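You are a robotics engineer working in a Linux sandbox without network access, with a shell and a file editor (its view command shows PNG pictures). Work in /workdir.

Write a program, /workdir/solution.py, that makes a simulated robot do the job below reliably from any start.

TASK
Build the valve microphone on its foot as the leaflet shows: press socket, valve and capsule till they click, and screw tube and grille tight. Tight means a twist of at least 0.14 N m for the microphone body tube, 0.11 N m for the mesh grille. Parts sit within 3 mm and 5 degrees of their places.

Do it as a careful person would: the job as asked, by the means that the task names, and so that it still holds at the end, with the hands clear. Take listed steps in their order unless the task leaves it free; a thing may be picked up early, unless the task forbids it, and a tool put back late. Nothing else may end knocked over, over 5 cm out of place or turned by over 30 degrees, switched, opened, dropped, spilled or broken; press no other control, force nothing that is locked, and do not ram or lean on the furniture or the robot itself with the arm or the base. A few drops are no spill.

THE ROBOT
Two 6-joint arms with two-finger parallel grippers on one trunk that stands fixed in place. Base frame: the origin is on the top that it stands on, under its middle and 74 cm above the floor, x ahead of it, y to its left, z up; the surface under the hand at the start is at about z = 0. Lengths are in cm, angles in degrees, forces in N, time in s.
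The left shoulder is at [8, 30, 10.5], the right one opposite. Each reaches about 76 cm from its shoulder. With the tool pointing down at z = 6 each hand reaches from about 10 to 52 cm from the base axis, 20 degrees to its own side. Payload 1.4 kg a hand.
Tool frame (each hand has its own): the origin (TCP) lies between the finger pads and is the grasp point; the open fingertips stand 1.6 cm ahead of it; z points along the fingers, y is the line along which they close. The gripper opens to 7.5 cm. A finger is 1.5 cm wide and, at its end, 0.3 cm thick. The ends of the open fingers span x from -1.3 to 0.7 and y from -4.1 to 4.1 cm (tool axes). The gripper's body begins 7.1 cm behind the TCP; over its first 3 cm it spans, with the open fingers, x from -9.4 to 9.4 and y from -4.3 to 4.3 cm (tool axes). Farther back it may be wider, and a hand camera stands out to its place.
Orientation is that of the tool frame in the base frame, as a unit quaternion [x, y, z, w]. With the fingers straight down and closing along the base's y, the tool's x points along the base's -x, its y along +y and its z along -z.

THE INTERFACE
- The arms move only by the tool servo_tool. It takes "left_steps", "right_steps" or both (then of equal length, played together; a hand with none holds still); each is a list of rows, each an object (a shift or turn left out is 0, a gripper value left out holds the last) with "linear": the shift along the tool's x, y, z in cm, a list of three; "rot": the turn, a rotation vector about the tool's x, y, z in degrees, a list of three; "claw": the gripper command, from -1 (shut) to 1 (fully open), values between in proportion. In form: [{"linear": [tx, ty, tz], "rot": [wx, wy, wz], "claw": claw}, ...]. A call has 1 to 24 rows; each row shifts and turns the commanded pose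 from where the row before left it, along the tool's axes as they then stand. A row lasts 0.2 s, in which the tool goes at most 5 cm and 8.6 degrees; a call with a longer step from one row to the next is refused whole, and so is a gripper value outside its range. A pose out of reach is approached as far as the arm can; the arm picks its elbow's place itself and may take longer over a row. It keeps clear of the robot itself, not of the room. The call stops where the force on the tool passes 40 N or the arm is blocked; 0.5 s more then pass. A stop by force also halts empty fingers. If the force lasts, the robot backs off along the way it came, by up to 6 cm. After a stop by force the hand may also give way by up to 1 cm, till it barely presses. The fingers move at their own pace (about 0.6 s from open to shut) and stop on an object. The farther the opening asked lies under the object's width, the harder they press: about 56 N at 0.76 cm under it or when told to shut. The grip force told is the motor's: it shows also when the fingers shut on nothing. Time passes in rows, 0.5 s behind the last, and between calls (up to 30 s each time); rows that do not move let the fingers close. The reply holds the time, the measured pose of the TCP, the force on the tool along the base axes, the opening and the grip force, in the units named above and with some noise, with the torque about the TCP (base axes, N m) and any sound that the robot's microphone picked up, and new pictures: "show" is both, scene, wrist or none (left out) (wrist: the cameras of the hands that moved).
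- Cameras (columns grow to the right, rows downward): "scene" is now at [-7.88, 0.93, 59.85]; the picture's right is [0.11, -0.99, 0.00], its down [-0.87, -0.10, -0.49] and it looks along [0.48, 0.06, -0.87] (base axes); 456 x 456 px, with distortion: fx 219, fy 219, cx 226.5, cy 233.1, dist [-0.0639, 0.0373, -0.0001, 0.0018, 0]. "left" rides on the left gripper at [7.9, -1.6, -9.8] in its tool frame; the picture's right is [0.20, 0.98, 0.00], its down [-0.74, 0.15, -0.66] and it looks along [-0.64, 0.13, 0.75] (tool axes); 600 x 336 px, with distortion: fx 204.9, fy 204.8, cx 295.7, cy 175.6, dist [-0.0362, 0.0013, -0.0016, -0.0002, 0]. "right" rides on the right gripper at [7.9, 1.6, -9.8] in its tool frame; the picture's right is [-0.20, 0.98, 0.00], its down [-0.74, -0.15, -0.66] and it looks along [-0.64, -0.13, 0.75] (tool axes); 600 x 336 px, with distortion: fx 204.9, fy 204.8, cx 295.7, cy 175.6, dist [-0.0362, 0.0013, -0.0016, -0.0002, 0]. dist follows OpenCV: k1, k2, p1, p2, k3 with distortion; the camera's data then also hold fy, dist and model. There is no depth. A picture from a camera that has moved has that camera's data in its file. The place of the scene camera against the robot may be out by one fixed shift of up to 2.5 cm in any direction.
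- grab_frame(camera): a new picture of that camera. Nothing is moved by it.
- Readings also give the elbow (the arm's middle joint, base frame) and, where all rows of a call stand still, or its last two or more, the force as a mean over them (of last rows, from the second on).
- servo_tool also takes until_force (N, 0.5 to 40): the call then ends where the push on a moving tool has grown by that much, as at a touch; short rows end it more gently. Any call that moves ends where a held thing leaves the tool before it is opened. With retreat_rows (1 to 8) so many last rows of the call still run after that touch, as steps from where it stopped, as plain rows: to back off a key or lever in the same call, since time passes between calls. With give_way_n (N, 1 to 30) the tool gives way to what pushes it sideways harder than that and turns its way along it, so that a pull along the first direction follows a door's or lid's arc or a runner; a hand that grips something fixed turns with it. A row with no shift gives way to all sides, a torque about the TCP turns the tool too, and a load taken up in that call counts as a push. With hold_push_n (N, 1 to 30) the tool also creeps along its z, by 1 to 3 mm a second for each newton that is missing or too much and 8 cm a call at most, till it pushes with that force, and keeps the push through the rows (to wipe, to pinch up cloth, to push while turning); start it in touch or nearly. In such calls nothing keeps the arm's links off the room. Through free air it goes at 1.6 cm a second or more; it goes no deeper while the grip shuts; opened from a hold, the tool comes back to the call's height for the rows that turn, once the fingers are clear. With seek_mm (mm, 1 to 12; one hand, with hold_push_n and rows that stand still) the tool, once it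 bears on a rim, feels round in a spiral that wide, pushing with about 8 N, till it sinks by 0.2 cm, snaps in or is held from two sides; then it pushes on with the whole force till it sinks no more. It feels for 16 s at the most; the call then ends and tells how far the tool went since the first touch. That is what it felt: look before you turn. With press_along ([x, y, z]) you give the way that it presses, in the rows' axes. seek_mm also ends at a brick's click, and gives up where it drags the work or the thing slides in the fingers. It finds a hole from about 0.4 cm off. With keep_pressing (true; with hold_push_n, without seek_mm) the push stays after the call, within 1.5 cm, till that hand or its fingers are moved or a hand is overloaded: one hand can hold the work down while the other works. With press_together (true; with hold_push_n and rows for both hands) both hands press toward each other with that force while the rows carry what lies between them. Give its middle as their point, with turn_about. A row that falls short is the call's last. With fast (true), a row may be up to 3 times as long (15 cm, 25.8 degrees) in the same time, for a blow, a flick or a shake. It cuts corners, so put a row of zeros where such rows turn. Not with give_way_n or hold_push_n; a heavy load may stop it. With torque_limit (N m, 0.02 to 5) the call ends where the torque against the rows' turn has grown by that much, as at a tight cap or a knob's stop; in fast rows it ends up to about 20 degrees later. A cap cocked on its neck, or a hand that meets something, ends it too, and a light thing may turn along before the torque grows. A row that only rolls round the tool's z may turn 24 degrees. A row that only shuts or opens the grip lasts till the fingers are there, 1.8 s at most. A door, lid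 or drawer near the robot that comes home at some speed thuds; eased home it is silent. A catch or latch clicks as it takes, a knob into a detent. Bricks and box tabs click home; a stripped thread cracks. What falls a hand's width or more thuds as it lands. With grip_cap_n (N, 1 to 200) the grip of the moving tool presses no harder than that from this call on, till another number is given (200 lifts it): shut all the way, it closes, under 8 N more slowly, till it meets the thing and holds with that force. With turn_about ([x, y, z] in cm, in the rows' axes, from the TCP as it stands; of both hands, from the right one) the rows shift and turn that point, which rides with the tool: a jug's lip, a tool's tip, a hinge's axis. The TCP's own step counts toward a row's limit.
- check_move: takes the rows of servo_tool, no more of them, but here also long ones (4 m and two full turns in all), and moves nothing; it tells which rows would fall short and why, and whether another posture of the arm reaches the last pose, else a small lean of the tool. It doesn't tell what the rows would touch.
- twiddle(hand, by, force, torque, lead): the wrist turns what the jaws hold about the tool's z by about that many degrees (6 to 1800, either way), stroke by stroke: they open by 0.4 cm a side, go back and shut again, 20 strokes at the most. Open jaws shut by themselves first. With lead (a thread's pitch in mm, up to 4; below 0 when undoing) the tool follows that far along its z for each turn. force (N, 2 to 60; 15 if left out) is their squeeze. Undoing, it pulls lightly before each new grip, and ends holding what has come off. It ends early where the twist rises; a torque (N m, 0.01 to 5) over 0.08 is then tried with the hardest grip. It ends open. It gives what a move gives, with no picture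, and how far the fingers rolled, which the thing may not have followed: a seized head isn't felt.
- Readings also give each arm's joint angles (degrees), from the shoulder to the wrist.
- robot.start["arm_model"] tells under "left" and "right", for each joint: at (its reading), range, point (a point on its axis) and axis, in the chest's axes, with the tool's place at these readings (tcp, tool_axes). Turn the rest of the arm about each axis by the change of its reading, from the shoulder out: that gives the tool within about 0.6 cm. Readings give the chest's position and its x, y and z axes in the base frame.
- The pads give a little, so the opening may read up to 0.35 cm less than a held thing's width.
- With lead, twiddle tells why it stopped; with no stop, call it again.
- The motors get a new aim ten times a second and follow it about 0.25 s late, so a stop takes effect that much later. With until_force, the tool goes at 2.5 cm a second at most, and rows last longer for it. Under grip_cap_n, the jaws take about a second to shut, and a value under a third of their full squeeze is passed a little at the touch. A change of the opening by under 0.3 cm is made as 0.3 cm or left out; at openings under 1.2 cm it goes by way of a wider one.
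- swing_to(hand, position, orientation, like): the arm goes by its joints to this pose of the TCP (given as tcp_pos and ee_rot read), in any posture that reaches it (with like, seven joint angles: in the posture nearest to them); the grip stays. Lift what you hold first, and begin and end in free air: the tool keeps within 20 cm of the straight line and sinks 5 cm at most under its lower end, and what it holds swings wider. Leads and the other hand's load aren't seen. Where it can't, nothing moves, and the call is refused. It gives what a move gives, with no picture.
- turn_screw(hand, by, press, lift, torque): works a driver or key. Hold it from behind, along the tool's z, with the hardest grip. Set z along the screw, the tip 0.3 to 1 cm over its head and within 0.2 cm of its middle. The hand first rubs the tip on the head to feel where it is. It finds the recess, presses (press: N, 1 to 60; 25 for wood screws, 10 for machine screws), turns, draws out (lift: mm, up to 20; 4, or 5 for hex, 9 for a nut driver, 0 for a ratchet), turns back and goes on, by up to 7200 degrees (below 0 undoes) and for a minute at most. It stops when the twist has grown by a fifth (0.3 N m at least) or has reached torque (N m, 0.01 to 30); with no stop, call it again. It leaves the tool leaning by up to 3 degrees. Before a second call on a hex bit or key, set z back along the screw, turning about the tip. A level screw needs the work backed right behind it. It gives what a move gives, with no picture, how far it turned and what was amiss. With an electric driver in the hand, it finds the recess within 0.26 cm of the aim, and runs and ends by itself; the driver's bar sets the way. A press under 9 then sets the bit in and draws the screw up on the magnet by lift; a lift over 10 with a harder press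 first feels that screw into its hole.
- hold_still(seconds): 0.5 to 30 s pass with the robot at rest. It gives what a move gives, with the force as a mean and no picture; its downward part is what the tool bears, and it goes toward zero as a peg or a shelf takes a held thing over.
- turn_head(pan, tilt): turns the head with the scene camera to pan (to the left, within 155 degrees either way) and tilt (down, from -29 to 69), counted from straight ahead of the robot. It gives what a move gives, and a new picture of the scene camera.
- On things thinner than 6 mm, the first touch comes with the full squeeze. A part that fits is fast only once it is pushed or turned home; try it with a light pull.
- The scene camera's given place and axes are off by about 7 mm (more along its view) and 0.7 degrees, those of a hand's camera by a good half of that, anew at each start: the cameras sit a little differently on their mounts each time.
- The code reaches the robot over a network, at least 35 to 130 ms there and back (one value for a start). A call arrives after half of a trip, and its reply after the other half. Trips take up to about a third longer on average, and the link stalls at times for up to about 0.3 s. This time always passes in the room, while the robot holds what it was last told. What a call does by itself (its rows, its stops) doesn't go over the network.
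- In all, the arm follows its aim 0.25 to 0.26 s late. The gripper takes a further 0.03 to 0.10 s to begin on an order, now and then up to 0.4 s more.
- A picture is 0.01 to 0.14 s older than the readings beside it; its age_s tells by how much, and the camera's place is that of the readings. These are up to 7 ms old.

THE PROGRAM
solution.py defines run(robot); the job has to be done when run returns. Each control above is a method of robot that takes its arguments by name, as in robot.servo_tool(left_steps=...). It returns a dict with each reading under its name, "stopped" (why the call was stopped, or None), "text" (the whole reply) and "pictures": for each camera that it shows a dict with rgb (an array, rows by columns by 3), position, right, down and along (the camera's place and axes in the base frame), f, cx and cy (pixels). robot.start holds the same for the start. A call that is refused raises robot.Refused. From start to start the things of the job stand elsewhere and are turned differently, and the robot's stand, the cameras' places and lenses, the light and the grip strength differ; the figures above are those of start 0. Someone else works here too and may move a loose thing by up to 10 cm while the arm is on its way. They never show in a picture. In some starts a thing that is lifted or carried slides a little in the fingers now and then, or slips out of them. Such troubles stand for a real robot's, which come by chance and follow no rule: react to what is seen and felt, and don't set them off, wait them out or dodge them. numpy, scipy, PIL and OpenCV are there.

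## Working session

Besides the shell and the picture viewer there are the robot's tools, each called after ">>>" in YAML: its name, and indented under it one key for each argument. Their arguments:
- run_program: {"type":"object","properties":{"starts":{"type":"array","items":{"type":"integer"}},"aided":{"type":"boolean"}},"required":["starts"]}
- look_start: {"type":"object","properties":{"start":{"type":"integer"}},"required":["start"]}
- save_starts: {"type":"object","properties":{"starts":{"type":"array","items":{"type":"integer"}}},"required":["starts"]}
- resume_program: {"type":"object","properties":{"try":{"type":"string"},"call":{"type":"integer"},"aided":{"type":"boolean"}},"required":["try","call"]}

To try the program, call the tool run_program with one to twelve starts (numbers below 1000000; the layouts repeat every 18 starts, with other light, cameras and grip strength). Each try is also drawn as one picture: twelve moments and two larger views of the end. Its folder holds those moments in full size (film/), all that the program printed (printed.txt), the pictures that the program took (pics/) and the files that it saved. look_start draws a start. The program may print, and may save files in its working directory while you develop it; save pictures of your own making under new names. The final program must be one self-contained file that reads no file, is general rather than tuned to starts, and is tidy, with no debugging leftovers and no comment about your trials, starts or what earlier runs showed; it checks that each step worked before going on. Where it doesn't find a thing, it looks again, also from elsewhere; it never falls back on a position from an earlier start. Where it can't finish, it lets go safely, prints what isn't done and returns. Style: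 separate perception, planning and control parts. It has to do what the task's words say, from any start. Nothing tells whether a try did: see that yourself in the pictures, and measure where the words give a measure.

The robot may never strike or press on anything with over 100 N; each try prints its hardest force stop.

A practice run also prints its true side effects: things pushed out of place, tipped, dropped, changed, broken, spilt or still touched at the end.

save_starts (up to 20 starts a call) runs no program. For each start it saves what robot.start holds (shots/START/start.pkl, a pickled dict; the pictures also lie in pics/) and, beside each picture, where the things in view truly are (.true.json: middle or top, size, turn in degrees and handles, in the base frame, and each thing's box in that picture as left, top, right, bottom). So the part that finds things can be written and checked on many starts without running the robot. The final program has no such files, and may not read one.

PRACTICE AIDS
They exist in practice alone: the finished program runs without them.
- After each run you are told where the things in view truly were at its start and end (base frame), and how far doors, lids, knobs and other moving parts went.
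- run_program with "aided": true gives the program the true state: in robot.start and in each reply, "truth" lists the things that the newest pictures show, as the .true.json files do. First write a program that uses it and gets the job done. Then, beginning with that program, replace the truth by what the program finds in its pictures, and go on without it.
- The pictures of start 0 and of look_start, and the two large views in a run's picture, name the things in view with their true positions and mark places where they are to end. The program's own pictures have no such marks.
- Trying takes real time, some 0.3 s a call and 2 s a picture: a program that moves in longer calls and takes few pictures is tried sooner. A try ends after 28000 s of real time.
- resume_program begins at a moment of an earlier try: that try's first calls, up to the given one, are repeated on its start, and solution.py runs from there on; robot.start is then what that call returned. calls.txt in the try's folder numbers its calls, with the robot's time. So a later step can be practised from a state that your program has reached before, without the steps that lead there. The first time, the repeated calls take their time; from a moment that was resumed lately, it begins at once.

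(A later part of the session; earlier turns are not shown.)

>>> run_program:
  starts: [5]
  aided: true

```text
start 5: the program ran to its end; ended at 355 s after 201 calls; force stops 0; side effects: none; picture: runs/017_start5/film.png
truly, at the start (base frame, cm): microphone foot middle [31.6, 10.2, 3.2], turned -14.0 degrees; output transformer middle [38.0, 28.3, 2.5], turned -95.0 degrees; foam pop shield middle [17.1, 17.3, 3.5], turned -40.0 degrees; valve socket middle [31.9, 29.4, 2.0], turned 47.0 degrees; glass valve middle [41.5, -2.0, 2.2], turned 64.0 degrees; microphone body tube middle [36.3, -5.1, 6.3], turned -90.0 degrees; microphone capsule middle [16.7, -2.9, 1.4], turned 70.0 degrees; mesh grille middle [37.7, -21.5, 3.5], turned 162.0 degrees; microphone leaflet middle [53.9, 7.9, 13.3], turned -90.0 degrees; microphone kit board middle [30.8, 7.9, 0.8], turned -90.0 degrees; yellow kids t-shirt middle [31.2, 52.7, 2.7], its own corners (two of the hem, then the upper outer ends) [[24.3, 54.2, 0.1], [37.8, 63.7, 0.7], [38.8, 50.0, 0.2], [31.0, 51.4, 0.1]], the middle of its top edge [37.4, 49.9, 0.6], 20% lying open; stickers stock case middle [73.5, -20.0, 4.0], turned 0.0 degrees
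truly, at the end (base frame, cm): microphone foot middle [31.7, 10.2, 3.2], turned -14.0 degrees; output transformer middle [38.0, 28.3, 2.5], turned -95.0 degrees; foam pop shield middle [17.1, 17.3, 3.5], turned -40.0 degrees; valve socket middle [31.9, 29.4, 2.0], turned 47.0 degrees; glass valve middle [41.6, -1.8, 2.1], turned 64.0 degrees; microphone body tube middle [31.7, 10.2, 9.8], turned 171.0 degrees; microphone capsule middle [16.7, -2.9, 1.1], turned 70.0 degrees; mesh grille middle [37.7, -21.5, 3.5], turned 162.0 degrees; microphone kit board middle [30.8, 7.9, 0.8], turned -90.0 degrees; microphone leaflet middle [53.9, 7.9, 13.3], turned -90.0 degrees; yellow kids t-shirt middle [31.2, 52.7, 2.7], its own corners (two of the hem, then the upper outer ends) [[24.3, 54.2, 0.1], [37.8, 63.7, 0.7], [38.8, 50.0, 0.2], [31.0, 51.4, 0.1]], the middle of its top edge [37.4, 49.9, 0.6], 20% lying open
 calls 2 -> [ 0.02 -0.03]
  aim: miss [-0.01  0.01] h 0.45 tilt 0.2 true [ 0.2 -0.2  7.5] est [ 0.04 -0.06  7.63] 
  dropped [-0.25  0.21  3.88]
  down 3.63 [-0.12  0.14  3.88] 
  down 3.38 [-0.12  0.09  3.8 ] 
  F 3 [-0.12  0.09  3.8 ] 0.2 [-1.8 -1.1  0.2] 
  F 6 [-0.16  0.12  3.78] 0.2 [-1.5 -0.1  3.7] 
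  aim: miss [-0.09 -0.04] h 1.47 tilt 1.6 true [ 0.2 -0.1  8.6] est [0.11 0.01 8.65] calls 4 -> [ 0.   -0.02]
  aim: miss [ 0.04 -0.02] h 0.20 tilt 0.2 true [ 0.2 -0.1  7.3] est [-0.02  0.02  7.38] 
  dropped [-0.21  0.13  3.91]
  down 3.66 [-0.14  0.06  3.91] 
  down 3.41 [-0.17  0.05  3.88] 
  F 3 [-0.17  0.06  3.87] 0.1 [1.4 1.5 1.2] 
  F 6 [-0.24  0.04  3.83] 0.1 [1.9 0.6 4.3] 
  aim: miss [ 0.16 -0.15] h 1.57 tilt 1.0 true [ 0.1 -0.1  8.6] est [-0.11  0.07  8.75] calls 8 -> [-0.01  0.03]
  aim: miss [-0.04  0.03] h 0.36 tilt 0.5 true [ 0.3 -0.2  7.4] est [ 0.12 -0.09  7.54] calls 2 -> [-0.02  0.  ]
  aim: miss [-0.   -0.01] h 0.31 tilt 0.6 true [ 0.3 -0.2  7.4] est [ 0.08 -0.05  7.49] 
  dropped [-0.27  0.22  3.93]
  down 3.68 [-0.17  0.12  3.89] 
  down 3.43 [-0.19  0.13  3.82] 
  F 3 [-0.2   0.12  3.82] 0.2 [2.  0.3 2.1] 
  F 6 [-0.23  0.12  3.8 ] 0.3 [-0.7  1.4  2.1] 
tube rel [-0.11  0.08  3.87] 0.3 [31.6, 10.1, 10.1] 0 [4.9, 15.2] foot [31.6, 10.1, 3.2] -13.0
stroke left 120 [ 0.  0. -1.] 0.8363314531066182
 start z [-0.03  0.01  3.79] [31.6, 10.1, 10.1] -74.0 0 foot [31.6, 10.1] -13.0 w 4.67 14.3
   0.9|0.11|-0.02 0.6|0.09|-0.03 0.8|0.08|-0.03 0.6|0.09|-0.03 0.6|0.07|-0.02 0.6|0.08|-0.04 0.6|0.03|-0.01 0.7|0.06|-0.04 0.8|0.05|-0.06 0.7|0.08|-0.03 0.7|0.05|-0.03 0.7|0.08|-0.03
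 start z [0.   0.   3.72] [31.6, 10.1, 10.0] 166.0 0 foot [31.6, 10.1] -14.0 w 4.64 13.9
   0.9|0.10|-0.04 0.5|0.08|-0.03 0.7|0.08|-0.02 0.4|0.09|-0.02 0.6|0.10|-0.03 0.5|0.11|-0.02 0.6|0.07|-0.02 0.5|0.08|-0.04 0.6|0.08|0.02 0.4|0.09|-0.01 0.6|0.09|-0.03 0.9|0.10|-0.02
 start z [0.02 0.01 3.64] [31.6, 10.2, 9.9] 46.0 0 foot [31.6, 10.2] -14.0 w 4.64 14.8
   0.8|0.09|-0.05 0.6|0.08|-0.03 0.9|0.05|-0.03 0.7|0.09|-0.04 0.5|0.06|-0.05 0.7|0.09|-0.04 0.6|0.10|-0.04 0.6|0.08|-0.04 0.7|0.06|0.01 0.7|0.06|-0.00 0.8|0.06|-0.00 1.0|0.08|-0.01
 start z [0.02 0.   3.56] [31.6, 10.2, 9.9] -70.0 0 foot [31.6, 10.2] -14.0 w 4.67 14.9
   0.6|0.06|-0.06 0.7|0.07|-0.05 0.6|0.09|-0.04 0.7|0.11|-0.03 0.2|0.10|-0.04 0.7|0.08|-0.04 0.4|0.09|-0.04 0.4|0.04|-0.05 0.5|0.06|-0.07 0.6|0.06|-0.05 0.4|0.04|-0.04 0.6|0.06|-0.03
 end z [0.03 0.   3.5 ] [31.7, 10.2, 9.8] 171.0 0 foot [31.7, 10.2] -14.0
```

```bash
cd /workdir; head -c 3500 $(ls -d runs/*|tail -1)/printed.txt
```

```text
tube left width 4.64 held [2.85 0.04 7.83] [-0.4  -0.   -0.92] planned [3.05 0.   7.75] [-0.41  0.   -0.91]
  aim: miss [ 0.03 -0.18] h 0.89 tilt 0.4 true [0.1 0.  8. ] est [0.03 0.1  8.07] calls 2 -> [ 0.02 -0.03]
  aim: miss [-0.01  0.01] h 0.45 tilt 0.2 true [ 0.2 -0.2  7.5] est [ 0.04 -0.06  7.63] 
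  dropped [-0.25  0.21  3.88]
  down 3.63 [-0.12  0.14  3.88] 
  down 3.38 [-0.12  0.09  3.8 ] 
  F 3 [-0.12  0.09  3.8 ] 0.2 [-1.8 -1.1  0.2] 
  F 6 [-0.16  0.12  3.78] 0.2 [-1.5 -0.1  3.7] 
  aim: miss [-0.09 -0.04] h 1.47 tilt 1.6 true [ 0.2 -0.1  8.6] est [0.11 0.01 8.65] calls 4 -> [ 0.   -0.02]
  aim: miss [ 0.04 -0.02] h 0.20 tilt 0.2 true [ 0.2 -0.1  7.3] est [-0.02  0.02  7.38] 
  dropped [-0.21  0.13  3.91]
  down 3.66 [-0.14  0.06  3.91] 
  down 3.41 [-0.17  0.05  3.88] 
  F 3 [-0.17  0.06  3.87] 0.1 [1.4 1.5 1.2] 
  F 6 [-0.24  0.04  3.83] 0.1 [1.9 0.6 4.3] 
  aim: miss [ 0.16 -0.15] h 1.57 tilt 1.0 true [ 0.1 -0.1  8.6] est [-0.11  0.07  8.75] calls 8 -> [-0.01  0.03]
  aim: miss [-0.04  0.03] h 0.36 tilt 0.5 true [ 0.3 -0.2  7.4] est [ 0.12 -0.09  7.54] calls 2 -> [-0.02  0.  ]
  aim: miss [-0.   -0.01] h 0.31 tilt 0.6 true [ 0.3 -0.2  7.4] est [ 0.08 -0.05  7.49] 
  dropped [-0.27  0.22  3.93]
  down 3.68 [-0.17  0.12  3.89] 
  down 3.43 [-0.19  0.13  3.82] 
  F 3 [-0.2   0.12  3.82] 0.2 [2.  0.3 2.1] 
  F 6 [-0.23  0.12  3.8 ] 0.3 [-0.7  1.4  2.1] 
tube rel [-0.11  0.08  3.87] 0.3 [31.6, 10.1, 10.1] 0 [4.9, 15.2] foot [31.6, 10.1, 3.2] -13.0
stroke left 120 [ 0.  0. -1.] 0.8363314531066182
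 start z [-0.03  0.01  3.79] [31.6, 10.1, 10.1] -74.0 0 foot [31.6, 10.1] -13.0 w 4.67 14.3
   0.9|0.11|-0.02 0.6|0.09|-0.03 0.8|0.08|-0.03 0.6|0.09|-0.03 0.6|0.07|-0.02 0.6|0.08|-0.04 0.6|0.03|-0.01 0.7|0.06|-0.04 0.8|0.05|-0.06 0.7|0.08|-0.03 0.7|0.05|-0.03 0.7|0.08|-0.03
 start z [0.   0.   3.72] [31.6, 10.1, 10.0] 166.0 0 foot [31.6, 10.1] -14.0 w 4.64 13.9
   0.9|0.10|-0.04 0.5|0.08|-0.03 0.7|0.08|-0.02 0.4|0.09|-0.02 0.6|0.10|-0.03 0.5|0.11|-0.02 0.6|0.07|-0.02 0.5|0.08|-0.04 0.6|0.08|0.02 0.4|0.09|-0.01 0.6|0.09|-0.03 0.9|0.10|-0.02
 start z [0.02 0.01 3.64] [31.6, 10.2, 9.9] 46.0 0 foot [31.6, 10.2] -14.0 w 4.64 14.8
   0.8|0.09|-0.05 0.6|0.08|-0.03 0.9|0.05|-0.03 0.7|0.09|-0.04 0.5|0.06|-0.05 0.7|0.09|-0.04 0.6|0.10|-0.04 0.6|0.08|-0.04 0.7|0.06|0.01 0.7|0.06|-0.00 0.8|0.06|-0.00 1.0|0.08|-0.01
 start z [0.02 0.   3.56] [31.6, 10.2, 9.9] -70.0 0 foot [31.6, 10.2] -14.0 w 4.67 14.9
   0.6|0.06|-0.06 0.7|0.07|-0.05 0.6|0.09|-0.04 0.7|0.11|-0.03 0.2|0.10|-0.04 0.7|0.08|-0.04 0.4|0.09|-0.04 0.4|0.04|-0.05 0.5|0.06|-0.07 0.6|0.06|-0.05 0.4|0.04|-0.04 0.6|0.06|-0.03
 end z [0.03 0.   3.5 ] [31.7, 10.2, 9.8] 171.0 0 foot [31.7, 10.2] -14.0
```

```bash
cd /workdir; ls -la dev dev/src; wc -l dev/src/*.py dev/*.py; ls runs
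```

```text
dev:
total 248696
drwxr-xr-x 4 agent agent      4096 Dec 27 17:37 .
drwxr-xr-x 7 agent agent      4096 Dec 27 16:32 ..
-rw-r--r-- 1 agent agent      6049 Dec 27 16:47 ba.py
-rw-r--r-- 1 agent agent 127118735 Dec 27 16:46 ba2.pkl
-rw-r--r-- 1 agent agent      2015 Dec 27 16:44 ba2.py
-rw-r--r-- 1 agent agent 127128490 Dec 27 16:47 ba3.pkl
-rw-r--r-- 1 agent agent      1297 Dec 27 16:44 ba3.py
-rw-r--r-- 1 agent agent      4038 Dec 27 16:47 ba4.py
-rwxr-xr-x 1 agent agent       288 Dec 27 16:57 build.sh
-rw-r--r-- 1 agent agent       558 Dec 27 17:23 dm.py
-rw-r--r-- 1 agent agent      1482 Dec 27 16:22 ex1.py
-rw-r--r-- 1 agent agent       616 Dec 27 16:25 ex2.py
-rw-r--r-- 1 agent agent       644 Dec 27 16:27 ex3.py
-rw-r--r-- 1 agent agent       751 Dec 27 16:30 ex4.py
-rw-r--r-- 1 agent agent      4028 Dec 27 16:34 ex5.py
-rw-r--r-- 1 agent agent      2013 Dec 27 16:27 ex_base.py
-rw-r--r-- 1 agent agent      1324 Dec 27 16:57 fake.py
-rw-r--r-- 1 agent agent       488 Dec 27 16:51 fing.npy
-rw-r--r-- 1 agent agent      3871 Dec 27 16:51 fing.py
-rw-r--r-- 1 agent agent      1186 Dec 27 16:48 k1.py
-rw-r--r-- 1 agent agent      2679 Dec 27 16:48 k2.py
-rw-r--r-- 1 agent agent      1121 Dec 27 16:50 k3.py
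-rw-r--r-- 1 agent agent       666 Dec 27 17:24 k4.py
-rw-r--r-- 1 agent agent       709 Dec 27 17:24 k5.py
-rw-r--r-- 1 agent agent       770 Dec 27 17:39 k6.py
-rw-r--r-- 1 agent agent       519 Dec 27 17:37 k7.py
-rw-r--r-- 1 agent agent    185769 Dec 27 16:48 kin.pkl
-rw-r--r-- 1 agent agent      1666 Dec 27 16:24 kin.py
-rw-r--r-- 1 agent agent      2077 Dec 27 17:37 lib.py
-rw-r--r-- 1 agent agent       714 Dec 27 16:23 mont.py
drwxr-xr-x 3 agent agent      4096 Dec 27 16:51 old
-rw-r--r-- 1 agent agent      1099 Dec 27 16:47 par.json
-rw-r--r-- 1 agent agent       822 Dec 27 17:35 plot.py
-rw-r--r-- 1 agent agent      1992 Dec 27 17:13 seed.py
drwxr-xr-x 2 agent agent      4096 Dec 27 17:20 src
-rw-r--r-- 1 agent agent       737 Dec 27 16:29 t1.py
-rw-r--r-- 1 agent agent       699 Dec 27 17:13 t10.py
-rw-r--r-- 1 agent agent      1099 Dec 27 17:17 t11.py
-rw-r--r-- 1 agent agent       945 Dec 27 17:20 t12.py
-rw-r--r-- 1 agent agent      1195 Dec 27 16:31 t2.py
-rw-r--r-- 1 agent agent      1464 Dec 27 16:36 t3.py
-rw-r--r-- 1 agent agent       602 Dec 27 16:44 t4.py
-rw-r--r-- 1 agent agent       647 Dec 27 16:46 t5.py
-rw-r--r-- 1 agent agent       715 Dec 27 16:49 t6.py
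-rw-r--r-- 1 agent agent       737 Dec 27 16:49 t7.py
-rw-r--r-- 1 agent agent       637 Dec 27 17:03 t8.py
-rw-r--r-- 1 agent agent       582 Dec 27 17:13 t9.py
-rw-r--r-- 1 agent agent       504 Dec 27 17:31 tr.py
-rw-r--r-- 1 agent agent       307 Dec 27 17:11 v1.py
-rw-r--r-- 1 agent agent      5046 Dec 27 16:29 vis0.py
-rw-r--r-- 1 agent agent      4742 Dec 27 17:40 x_1.py
-rw-r--r-- 1 agent agent       374 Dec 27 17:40 x_2.py
-rw-r--r-- 1 agent agent       909 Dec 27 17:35 x_3.py
-rw-r--r-- 1 agent agent       415 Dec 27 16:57 x_survey.py
-rw-r--r-- 1 agent agent      2461 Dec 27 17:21 zdev.py

dev/src:
total 96
drwxr-xr-x 2 agent agent  4096 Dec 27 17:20 .
drwxr-xr-x 4 agent agent  4096 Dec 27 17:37 ..
-rw-r--r-- 1 agent agent   224 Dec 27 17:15 a0_head.py
-rw-r--r-- 1 agent agent  3080 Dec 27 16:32 a_geom.py
-rw-r--r-- 1 agent agent  7600 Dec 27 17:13 b_solid.py
-rw-r--r-- 1 agent agent  3554 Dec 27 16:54 b_things.py
-rw-r--r-- 1 agent agent 11599 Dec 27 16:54 c_view.py
-rw-r--r-- 1 agent agent  6305 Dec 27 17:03 d_arm.py
-rw-r--r-- 1 agent agent  9557 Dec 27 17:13 e_scene.py
-rw-r--r-- 1 agent agent  5627 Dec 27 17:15 f_plan.py
-rw-r--r-- 1 agent agent  8360 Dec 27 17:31 f_plan2.py
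-rw-r--r-- 1 agent agent 10691 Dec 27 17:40 g_hand.py
-rw-r--r-- 1 agent agent  3634 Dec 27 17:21 h_job.py
    11 dev/src/a0_head.py
   108 dev/src/a_geom.py
   140 dev/src/b_solid.py
    42 dev/src/b_things.py
   258 dev/src/c_view.py
   119 dev/src/d_arm.py
   188 dev/src/e_scene.py
    97 dev/src/f_plan.py
   157 dev/src/f_plan2.py
   210 dev/src/g_hand.py
    84 dev/src/h_job.py
    83 dev/ba.py
    41 dev/ba2.py
    24 dev/ba3.py
    60 dev/ba4.py
     9 dev/dm.py
    27 dev/ex1.py
    12 dev/ex2.py
    16 dev/ex3.py
    16 dev/ex4.py
    65 dev/ex5.py
    32 dev/ex_base.py
    20 dev/fake.py
    67 dev/fing.py
    23 dev/k1.py
    41 dev/k2.py
    14 dev/k3.py
     7 dev/k4.py
    10 dev/k5.py
    11 dev/k6.py
     9 dev/k7.py
    32 dev/kin.py
    30 dev/lib.py
    14 dev/mont.py
    11 dev/plot.py
    26 dev/seed.py
    13 dev/t1.py
    10 dev/t10.py
    15 dev/t11.py
    13 dev/t12.py
    18 dev/t2.py
    21 dev/t3.py
    15 dev/t4.py
    15 dev/t5.py
    12 dev/t6.py
    10 dev/t7.py
     7 dev/t8.py
     8 dev/t9.py
     9 dev/tr.py
     5 dev/v1.py
    79 dev/vis0.py
    66 dev/x_1.py
     9 dev/x_2.py
    14 dev/x_3.py
     6 dev/x_survey.py
    44 dev/zdev.py
  2503 total
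002_start1
003_start0
004_start0
005_start0
005_start8
006_start0
007_start0
007_start10
007_start9
008_start0
008_start1
008_start10
008_start11
008_start2
008_start3
008_start4
008_start5
008_start6
008_start7
008_start8
008_start9
009_start0
010_start1
010_start11
010_start15
010_start16
010_start17
010_start2
010_start3
010_start4
010_start5
010_start9
011_start9
012_start9
013_start9
014_start5
015_start5
016_start5
017_start5
```

```bash
cd /workdir/dev; cat src/a0_head.py src/a_geom.py src/b_solid.py src/b_things.py
```

```text
"""Builds the valve microphone on its foot."""

import collections
import itertools

import cv2
import numpy as np
from scipy import ndimage
from scipy.spatial import ConvexHull
from scipy.spatial.transform import Rotation

# ======================================================================================================
# Geometry: poses are 4 x 4 matrices, lengths are in cm and angles in degrees
# ======================================================================================================

X, Y, Z = np.eye(3)
DOWN = np.diag([-1.0, 1.0, -1.0])


def unit(v):
    v = np.asarray(v, float)
    return v / np.maximum(np.linalg.norm(v, axis=-1, keepdims=True), 1e-12)


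def norm(v):
    return np.linalg.norm(v, axis=-1)


def rot(vector):
    """The rotation matrix of a rotation vector."""
    return Rotation.from_rotvec(np.asarray(vector, float), degrees=True).as_matrix()


def rotvec(matrix):
    return Rotation.from_matrix(matrix).as_rotvec(degrees=True)


def nearest_rotation(matrix):
    u, _, vt = np.linalg.svd(matrix)
    return u @ vt


def pose(position=(0, 0, 0), rotation=None):
    out = np.eye(4)
    out[:3, 3] = position
    if rotation is not None:
        out[:3, :3] = rotation
    return out


def inv(T):
    return pose(-T[:3, :3].T @ T[:3, 3], T[:3, :3].T)


def apply(T, points):
    return np.asarray(points, float) @ T[:3, :3].T + T[:3, 3]


def shifted(T, shift):
    return pose(T[:3, 3] + shift, T[:3, :3])


def nudged(T, twist):
    """T shifted by twist[:3] and turned about its own origin by twist[3:], both along the outer axes."""
    return pose(T[:3, 3] + twist[:3], rot(twist[3:]) @ T[:3, :3])


def difference(T, reference):
    """The twist that nudges the reference into T."""
    return np.r_[T[:3, 3] - reference[:3, 3], rotvec(T[:3, :3] @ reference[:3, :3].T)]


def turned_about(T, point, vector):
    R = rot(vector)
    return pose(point + R @ (T[:3, 3] - point), R @ T[:3, :3])


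def angle_between(a, b):
    return float(np.degrees(np.arccos(np.clip(unit(a) @ unit(b), -1, 1))))


def turn_between(a, b):
    """The smallest rotation vector that takes direction a to direction b."""
    axis = np.cross(a, b)
    if norm(axis) < 1e-9:
        axis = np.cross(a, X if abs(a[0]) < 0.9 else Y)
    return unit(axis) * angle_between(a, b)


def along(position, axis):
    """A pose whose z is the given axis."""
    return pose(position, rot(turn_between(Z, unit(axis))))


def heading(angle):
    return np.array([np.cos(np.radians(angle)), np.sin(np.radians(angle)), 0.0])


def bearing(v):
    return float(np.degrees(np.arctan2(v[1], v[0])))


def cross_matrix(a):
    return np.array([[0, -a[2], a[1]], [a[2], 0, -a[0]], [-a[1], a[0], 0.0]])


def cylinder_distance(points, base, axis, radius, length):
    """Signed distance from a solid cylinder."""
    offset = points - base
    height = offset @ axis
    radial = np.sqrt(np.maximum((offset * offset).sum(-1) - height * height, 0)) - radius
    axial = np.abs(height - length / 2) - length / 2
    return np.hypot(np.maximum(radial, 0), np.maximum(axial, 0)) + np.minimum(np.maximum(radial, axial), 0)


def box_distance(points, T, half):
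    outside = np.abs((points - T[:3, 3]) @ T[:3, :3]) - half
    return norm(np.maximum(outside, 0)) + np.minimum(outside.max(-1), 0)

# ======================================================================================================
# Shapes
# ======================================================================================================


class Solid:
    """A turned part. Its outline runs from the axis at the bottom, round the outside, to the axis at the top.

    A row holds a corner's radius and height, how plainly that corner shows as an edge, and the paint from there on.
    """

    def __init__(self, *outline, inside=None):
        self.inside = inside
        self.corners = np.array([row[:2] for row in outline], float)
        self.plain = np.array([row[2] for row in outline], float)
        self.paints = [row[3] for row in outline[:-1]]
        self.runs = np.diff(self.corners, axis=0)
        self.normals = unit(self.runs[:, ::-1] * [1, -1])
        self.sides = np.vstack([self.normals[:1], self.normals, self.normals[-1:]])
        self.radius, self.length = self.corners.max(0)
        self.bulk = []
        for (r0, low), (r1, high) in zip(self.corners, self.corners[1:]):
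            if high > low and self.bulk and 0 <= self.bulk[-1][0] - max(r0, r1) < 0.3:
                self.bulk[-1][2] = high
            elif high > low:
                self.bulk.append([max(r0, r1), low, high])

    @staticmethod
    def _spun(flat, angles):
        return np.column_stack([flat[:, 0] * np.cos(angles), flat[:, 0] * np.sin(angles), flat[:, 1]])

    def _counts(self, spacing):
        return np.ceil(2 * np.pi * self.corners[:, 0] / spacing).astype(int)

    def _along_outline(self, spacing):
        counts = np.ceil(norm(self.runs) / spacing).astype(int)
        index = np.repeat(np.arange(len(counts)), counts)
        share = np.concatenate([(np.arange(n) + 0.5) / n for n in counts])
        return index, self.corners[index] + share[:, None] * self.runs[index], (norm(self.runs) / counts)[index]

    def edges(self, eye, spacing):
        """Points, tangents and weights of the creases and outlines seen from the eye, in own axes."""
        index = np.repeat(np.arange(len(self.corners)), self._counts(spacing))
        angles = np.concatenate([np.arange(n) * 2 * np.pi / max(n, 1) for n in self._counts(spacing)])
        creases = self._spun(self.corners[index], angles)
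        facing = [(self._spun(self.sides[index + k], angles) * (eye - creases)).sum(1) for k in (0, 1)]
        plain = np.where(facing[0] * facing[1] < 0, 1.0, self.plain[index])
        index, angles, creases, plain = (a[plain > 0] for a in (index, angles, creases, plain))
        crease_normals = self._spun(unit(self.sides[index] + self.sides[index + 1]), angles)
        crease_tangents = np.column_stack([-np.sin(angles), np.cos(angles), 0 * angles])
        run, flat, lengths = self._along_outline(spacing)
        normal = self.normals[run]
        with np.errstate(divide="ignore", invalid="ignore"):
            cosine = ((flat - [0, eye[2]]) * normal).sum(1) / (normal[:, 0] * norm(eye[:2]))
        grazed = np.tile(np.flatnonzero((np.abs(cosine) < 1) & (normal[:, 0] > 0)), 2)
        turn = np.arctan2(eye[1], eye[0]) + np.arccos(cosine[grazed]) * np.repeat([1, -1], len(grazed) // 2)
        limbs, limb_normals = self._spun(flat[grazed], turn), self._spun(normal[grazed], turn)
        points, normals = np.vstack([creases, limbs]), np.vstack([crease_normals, limb_normals])
        tangents = np.vstack([crease_tangents, unit(np.cross(limb_normals, limbs - eye))])
        weights = np.r_[plain, lengths[grazed] / spacing]
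        seen = ~self.hides(points + 0.02 * normals, eye)
        found = points[seen], tangents[seen], weights[seen]
        if self.inside:
            return tuple(np.concatenate(pair) for pair in zip(found, self.inside.edges(eye, 1.5 * spacing)))
        return found

    def cast(self, origins, directions):
        """How far along each ray the surface is first met, and on which run of the outline."""
        across, up = self.normals.T
        p, d = origins[..., None], directions[..., None]
        level = (self.corners[:-1] * self.normals).sum(1) - up * p[..., 2, :]
        a = across ** 2 * (d[..., 0, :] ** 2 + d[..., 1, :] ** 2) - (up * d[..., 2, :]) ** 2
        b = across ** 2 * (p[..., 0, :] * d[..., 0, :] + p[..., 1, :] * d[..., 1, :]) + up * d[..., 2, :] * level
        c = across ** 2 * (p[..., 0, :] ** 2 + p[..., 1, :] ** 2) - level ** 2
        square = b * b - a * c
        a = np.where(np.abs(a) < 1e-12, 1e-12, a)
        nearest = np.full(square.shape, np.inf)
        for sign in (1, -1):
            t = (-b + sign * np.sqrt(np.maximum(square, 0))) / a
            r = np.hypot(p[..., 0, :] + t * d[..., 0, :], p[..., 1, :] + t * d[..., 1, :]) - self.corners[:-1, 0]
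            z = p[..., 2, :] + t * d[..., 2, :] - self.corners[:-1, 1]
            share = (r * self.runs[:, 0] + z * self.runs[:, 1]) / (self.runs ** 2).sum(1)
            met = (t > 0) & (share >= 0) & (share <= 1) & (np.abs(r * across + z * up) < 1e-3)
            nearest = np.where(met, np.minimum(nearest, t), nearest)
        return nearest.min(-1), nearest.argmin(-1)

    def hides(self, points, eye):
        """Which of the points this solid hides from the eye, all in its own axes."""
        towards, middle = unit(eye - points), Z * self.length / 2
        near = norm(np.cross(middle - points, towards)) < np.hypot(self.radius, self.length / 2)
        hidden = np.zeros(len(points), bool)
        hidden[near] = self.cast(points[near], towards[near])[0] < norm(eye - points[near])
        return hidden

    def skin(self, spacing):
        """Points spread over the surface: the points, their normals, their runs and the area that each stands for."""
        run, flat, lengths = self._along_outline(spacing)
        counts = np.ceil(2 * np.pi * flat[:, 0] / spacing).astype(int)
        index = np.repeat(np.arange(len(run)), counts)
        angles = np.concatenate([(np.arange(n) + k % 2 / 2) * 2 * np.pi / n for k, n in enumerate(counts)])
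        areas = (2 * np.pi * flat[:, 0] * lengths / counts)[index]
        return self._spun(flat[index], angles), self._spun(self.normals[run[index]], angles), run[index], areas


class Convex:
    """The convex hull of some points."""

    def __init__(self, points):
        self.planes = np.unique(ConvexHull(points).equations.round(6), axis=0)

    def _heights(self, points):
        return points @ self.planes[:, :3].T + self.planes[:, 3]

    def distance(self, points):
        return self._heights(points).max(-1)

    def hides(self, points, eye, margin=0.12):
        start, end = self._heights(eye) - margin, self._heights(points) - margin
        crossing = start / np.where(start == end, 1e-9, start - end)
        enter = np.where(start > 0, np.where(end < 0, crossing, np.inf), 0).max(-1)
        return enter < np.where((start <= 0) & (end > 0), crossing, 1).min(-1)


class Balls:
    def __init__(self, middles, radii):
        self.middles, self.radii = middles, radii

    def distance(self, points):
        squares = (points ** 2).sum(-1)[..., None] - 2 * points @ self.middles.T + (self.middles ** 2).sum(-1)
        return (np.sqrt(np.maximum(squares, 0)) - self.radii).min(-1)

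    def hides(self, points, eye):
        middles = self.middles - eye
        reach = np.clip(unit(points - eye) @ middles.T, 0, norm(points - eye)[:, None])
        gaps = (middles ** 2).sum(1) - 2 * reach * (unit(points - eye) @ middles.T) + reach ** 2
        return (gaps < self.radii ** 2).any(1)


def box(low, high):
    return Convex(np.array(list(itertools.product(*zip(low, high))), float))
BOARD_TOP = 1.1
BOARD_HALF = np.array([12.5, 33.0, 0])
FELT_HALF = np.array([12.16, 32.69, 0])
RING_PLACE = np.array([-4.97, 13.02, BOARD_TOP])
RING = Solid((1.0, 0, 0.5, "white"), (1.41, 0, 0.8, "white"), (1.41, 0.5, 1, "white"), (1.0, 0.5, 1, "white"),
             (1.0, 0, 0, None))
SOLIDS = {
    "foot": Solid((0, 0, 0, "iron"), (5.74, 0, 0.6, "iron"), (5.74, 1.12, 0.6, "iron"), (2.33, 1.8, 0.3, "steel"),
                  (2.33, 2.84, 0.5, "steel"), (1.95, 2.84, 0.7, "brass"), (1.95, 4.08, 1, "brass"),
                  (1.43, 4.08, 1, "brass"), (1.43, 3.05, 0.7, "steel"), (0, 3.05, 0, None)),
    "transformer": Solid((0, 0, 0, "steel"), (1.28, 0, 0.5, "steel"), (1.28, 0.77, 1, "red"), (1.28, 1.97, 1, "steel"),
                         (1.28, 2.63, 0.6, "steel"), (1.2, 2.79, 0.8, "steel"), (0, 2.79, 0, None)),
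    "socket": Solid((0, 0, 0, "white"), (1.75, 0, 1, "white"), (1.75, 1.11, 0.6, "white"), (1.3, 1.2, 0.4, "white"),
                    (1.3, 1.76, 1, "white"), (0.85, 1.76, 1, "white"), (0.85, 1.1, 0.3, "white"), (0, 1.1, 0, None)),
    "valve": Solid((0, 0.65, 0, "black"), (1.0, 0.65, 1, "glass"), (1.0, 4.15, 0, "glass"), (0.95, 4.3, 0.5, "mirror"),
                   (0.8, 4.6, 0, "mirror"), (0.3, 4.87, 0, "mirror"), (0, 4.9, 0, None),
                   inside=Solid((0, 1.13, 0, None), (0.97, 1.13, 0.7, None), (0.59, 1.14, 0.5, None),
                                (0.59, 3.8, 0, None), (0.97, 3.81, 0.7, None), (0, 3.82, 0, None))),
    "tube": Solid((1.37, 9.3, 0, "tube"), (2.16, 9.3, 0, "tube"), (2.16, 0, 0.7, "tube"), (2.32, 0, 1, "tube"),
                  (2.32, 1.21, 1, "red"), (2.32, 1.69, 1, "tube"), (2.32, 9.54, 1, "brass"), (1.97, 9.54, 0.6, "brass"),
                  (1.97, 10.28, 0.8, "brass"), (1.37, 10.28, 1, "brass"), (1.37, 9.3, 0, None)),
    "capsule": Solid((0, 0, 0, "black"), (1.25, 0, 1, "black"), (1.25, 0.87, 0, "brass"), (1.62, 0.87, 1, "brass"),
                     (1.62, 2.12, 0.7, "brass"), (1.56, 2.22, 0.3, "brass"), (1.25, 2.22, 1, "brass"),
                     (0, 2.22, 0, None)),
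    "grille": Solid((0, 0, 0, "steel"), (2.34, 0, 0.5, "steel"), (2.33, 1.2, 0.5, "steel"), (2.31, 3.6, 0.6, "steel"),
                    (2.22, 4.0, 0, "steel"), (1.87, 4.45, 0, "steel"), (1.44, 4.68, 0, "steel"), (0, 4.73, 0, None)),
    "foam": Solid((0, 0, 0, "orange"), (2.88, 0, 1, "orange"), (2.88, 4.27, 0, "orange"), (2.26, 5.08, 0, "orange"),
                  (1.47, 5.43, 0, "orange"), (0, 5.5, 0, None)),
}

# A finger in the tool's axes, y counted outward from its pad: its outline as the hand's camera sees it, and its bulk.
FINGER_OUTLINE = np.array([(0.67, 2.41, -5.29), (0.73, 2.1, -4.61), (0.72, 0.69, -1.18), (0.7, 0.44, 0.3),
                           (0.68, 0.24, 1.53), (0.66, 0, 1.59), (-0.41, 0, 1.65), (-1.21, 0, 0.8), (-1.86, 0, 0),
                           (-2.53, 0, -1), (-3.23, 0, -2), (-4.06, 0, -3.2)])
FINGER_POINTS = np.array([(x, y, z) for z, back, thick in (
    (1.6, -0.5, 0.3), (0.8, -1.25, 0.4), (0, -1.9, 0.5), (-1.2, -2.8, 0.75), (-2.2, -3.6, 1.15), (-3.2, -4.6, 1.55),
    (-4.4, -6.6, 2.1), (-5.4, -9.0, 2.45), (-7.2, -9.4, 2.5))
    for x in np.linspace(back, 0.7, int((0.7 - back) / 1.7) + 2) for y in (0, thick)])
HAND_BALLS = np.array([(x, y, -8.3, 1.4) for x in (-8, -5.6, -3.2, -0.7) for y in (-3, 0, 3)]
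                      + [(-4.4, 0, z, 3.1) for z in (-10.5, -13, -15.5, -18)]
                      + [(-8, 0, -11, 1.6), (1, 0, -12, 1.0), (3.5, 0, -12, 1.0), (6, 0, -11.8, 1.2)])
CAMERA_BALL = np.array([8.5, -1.6, -10.5, 2.2])
```

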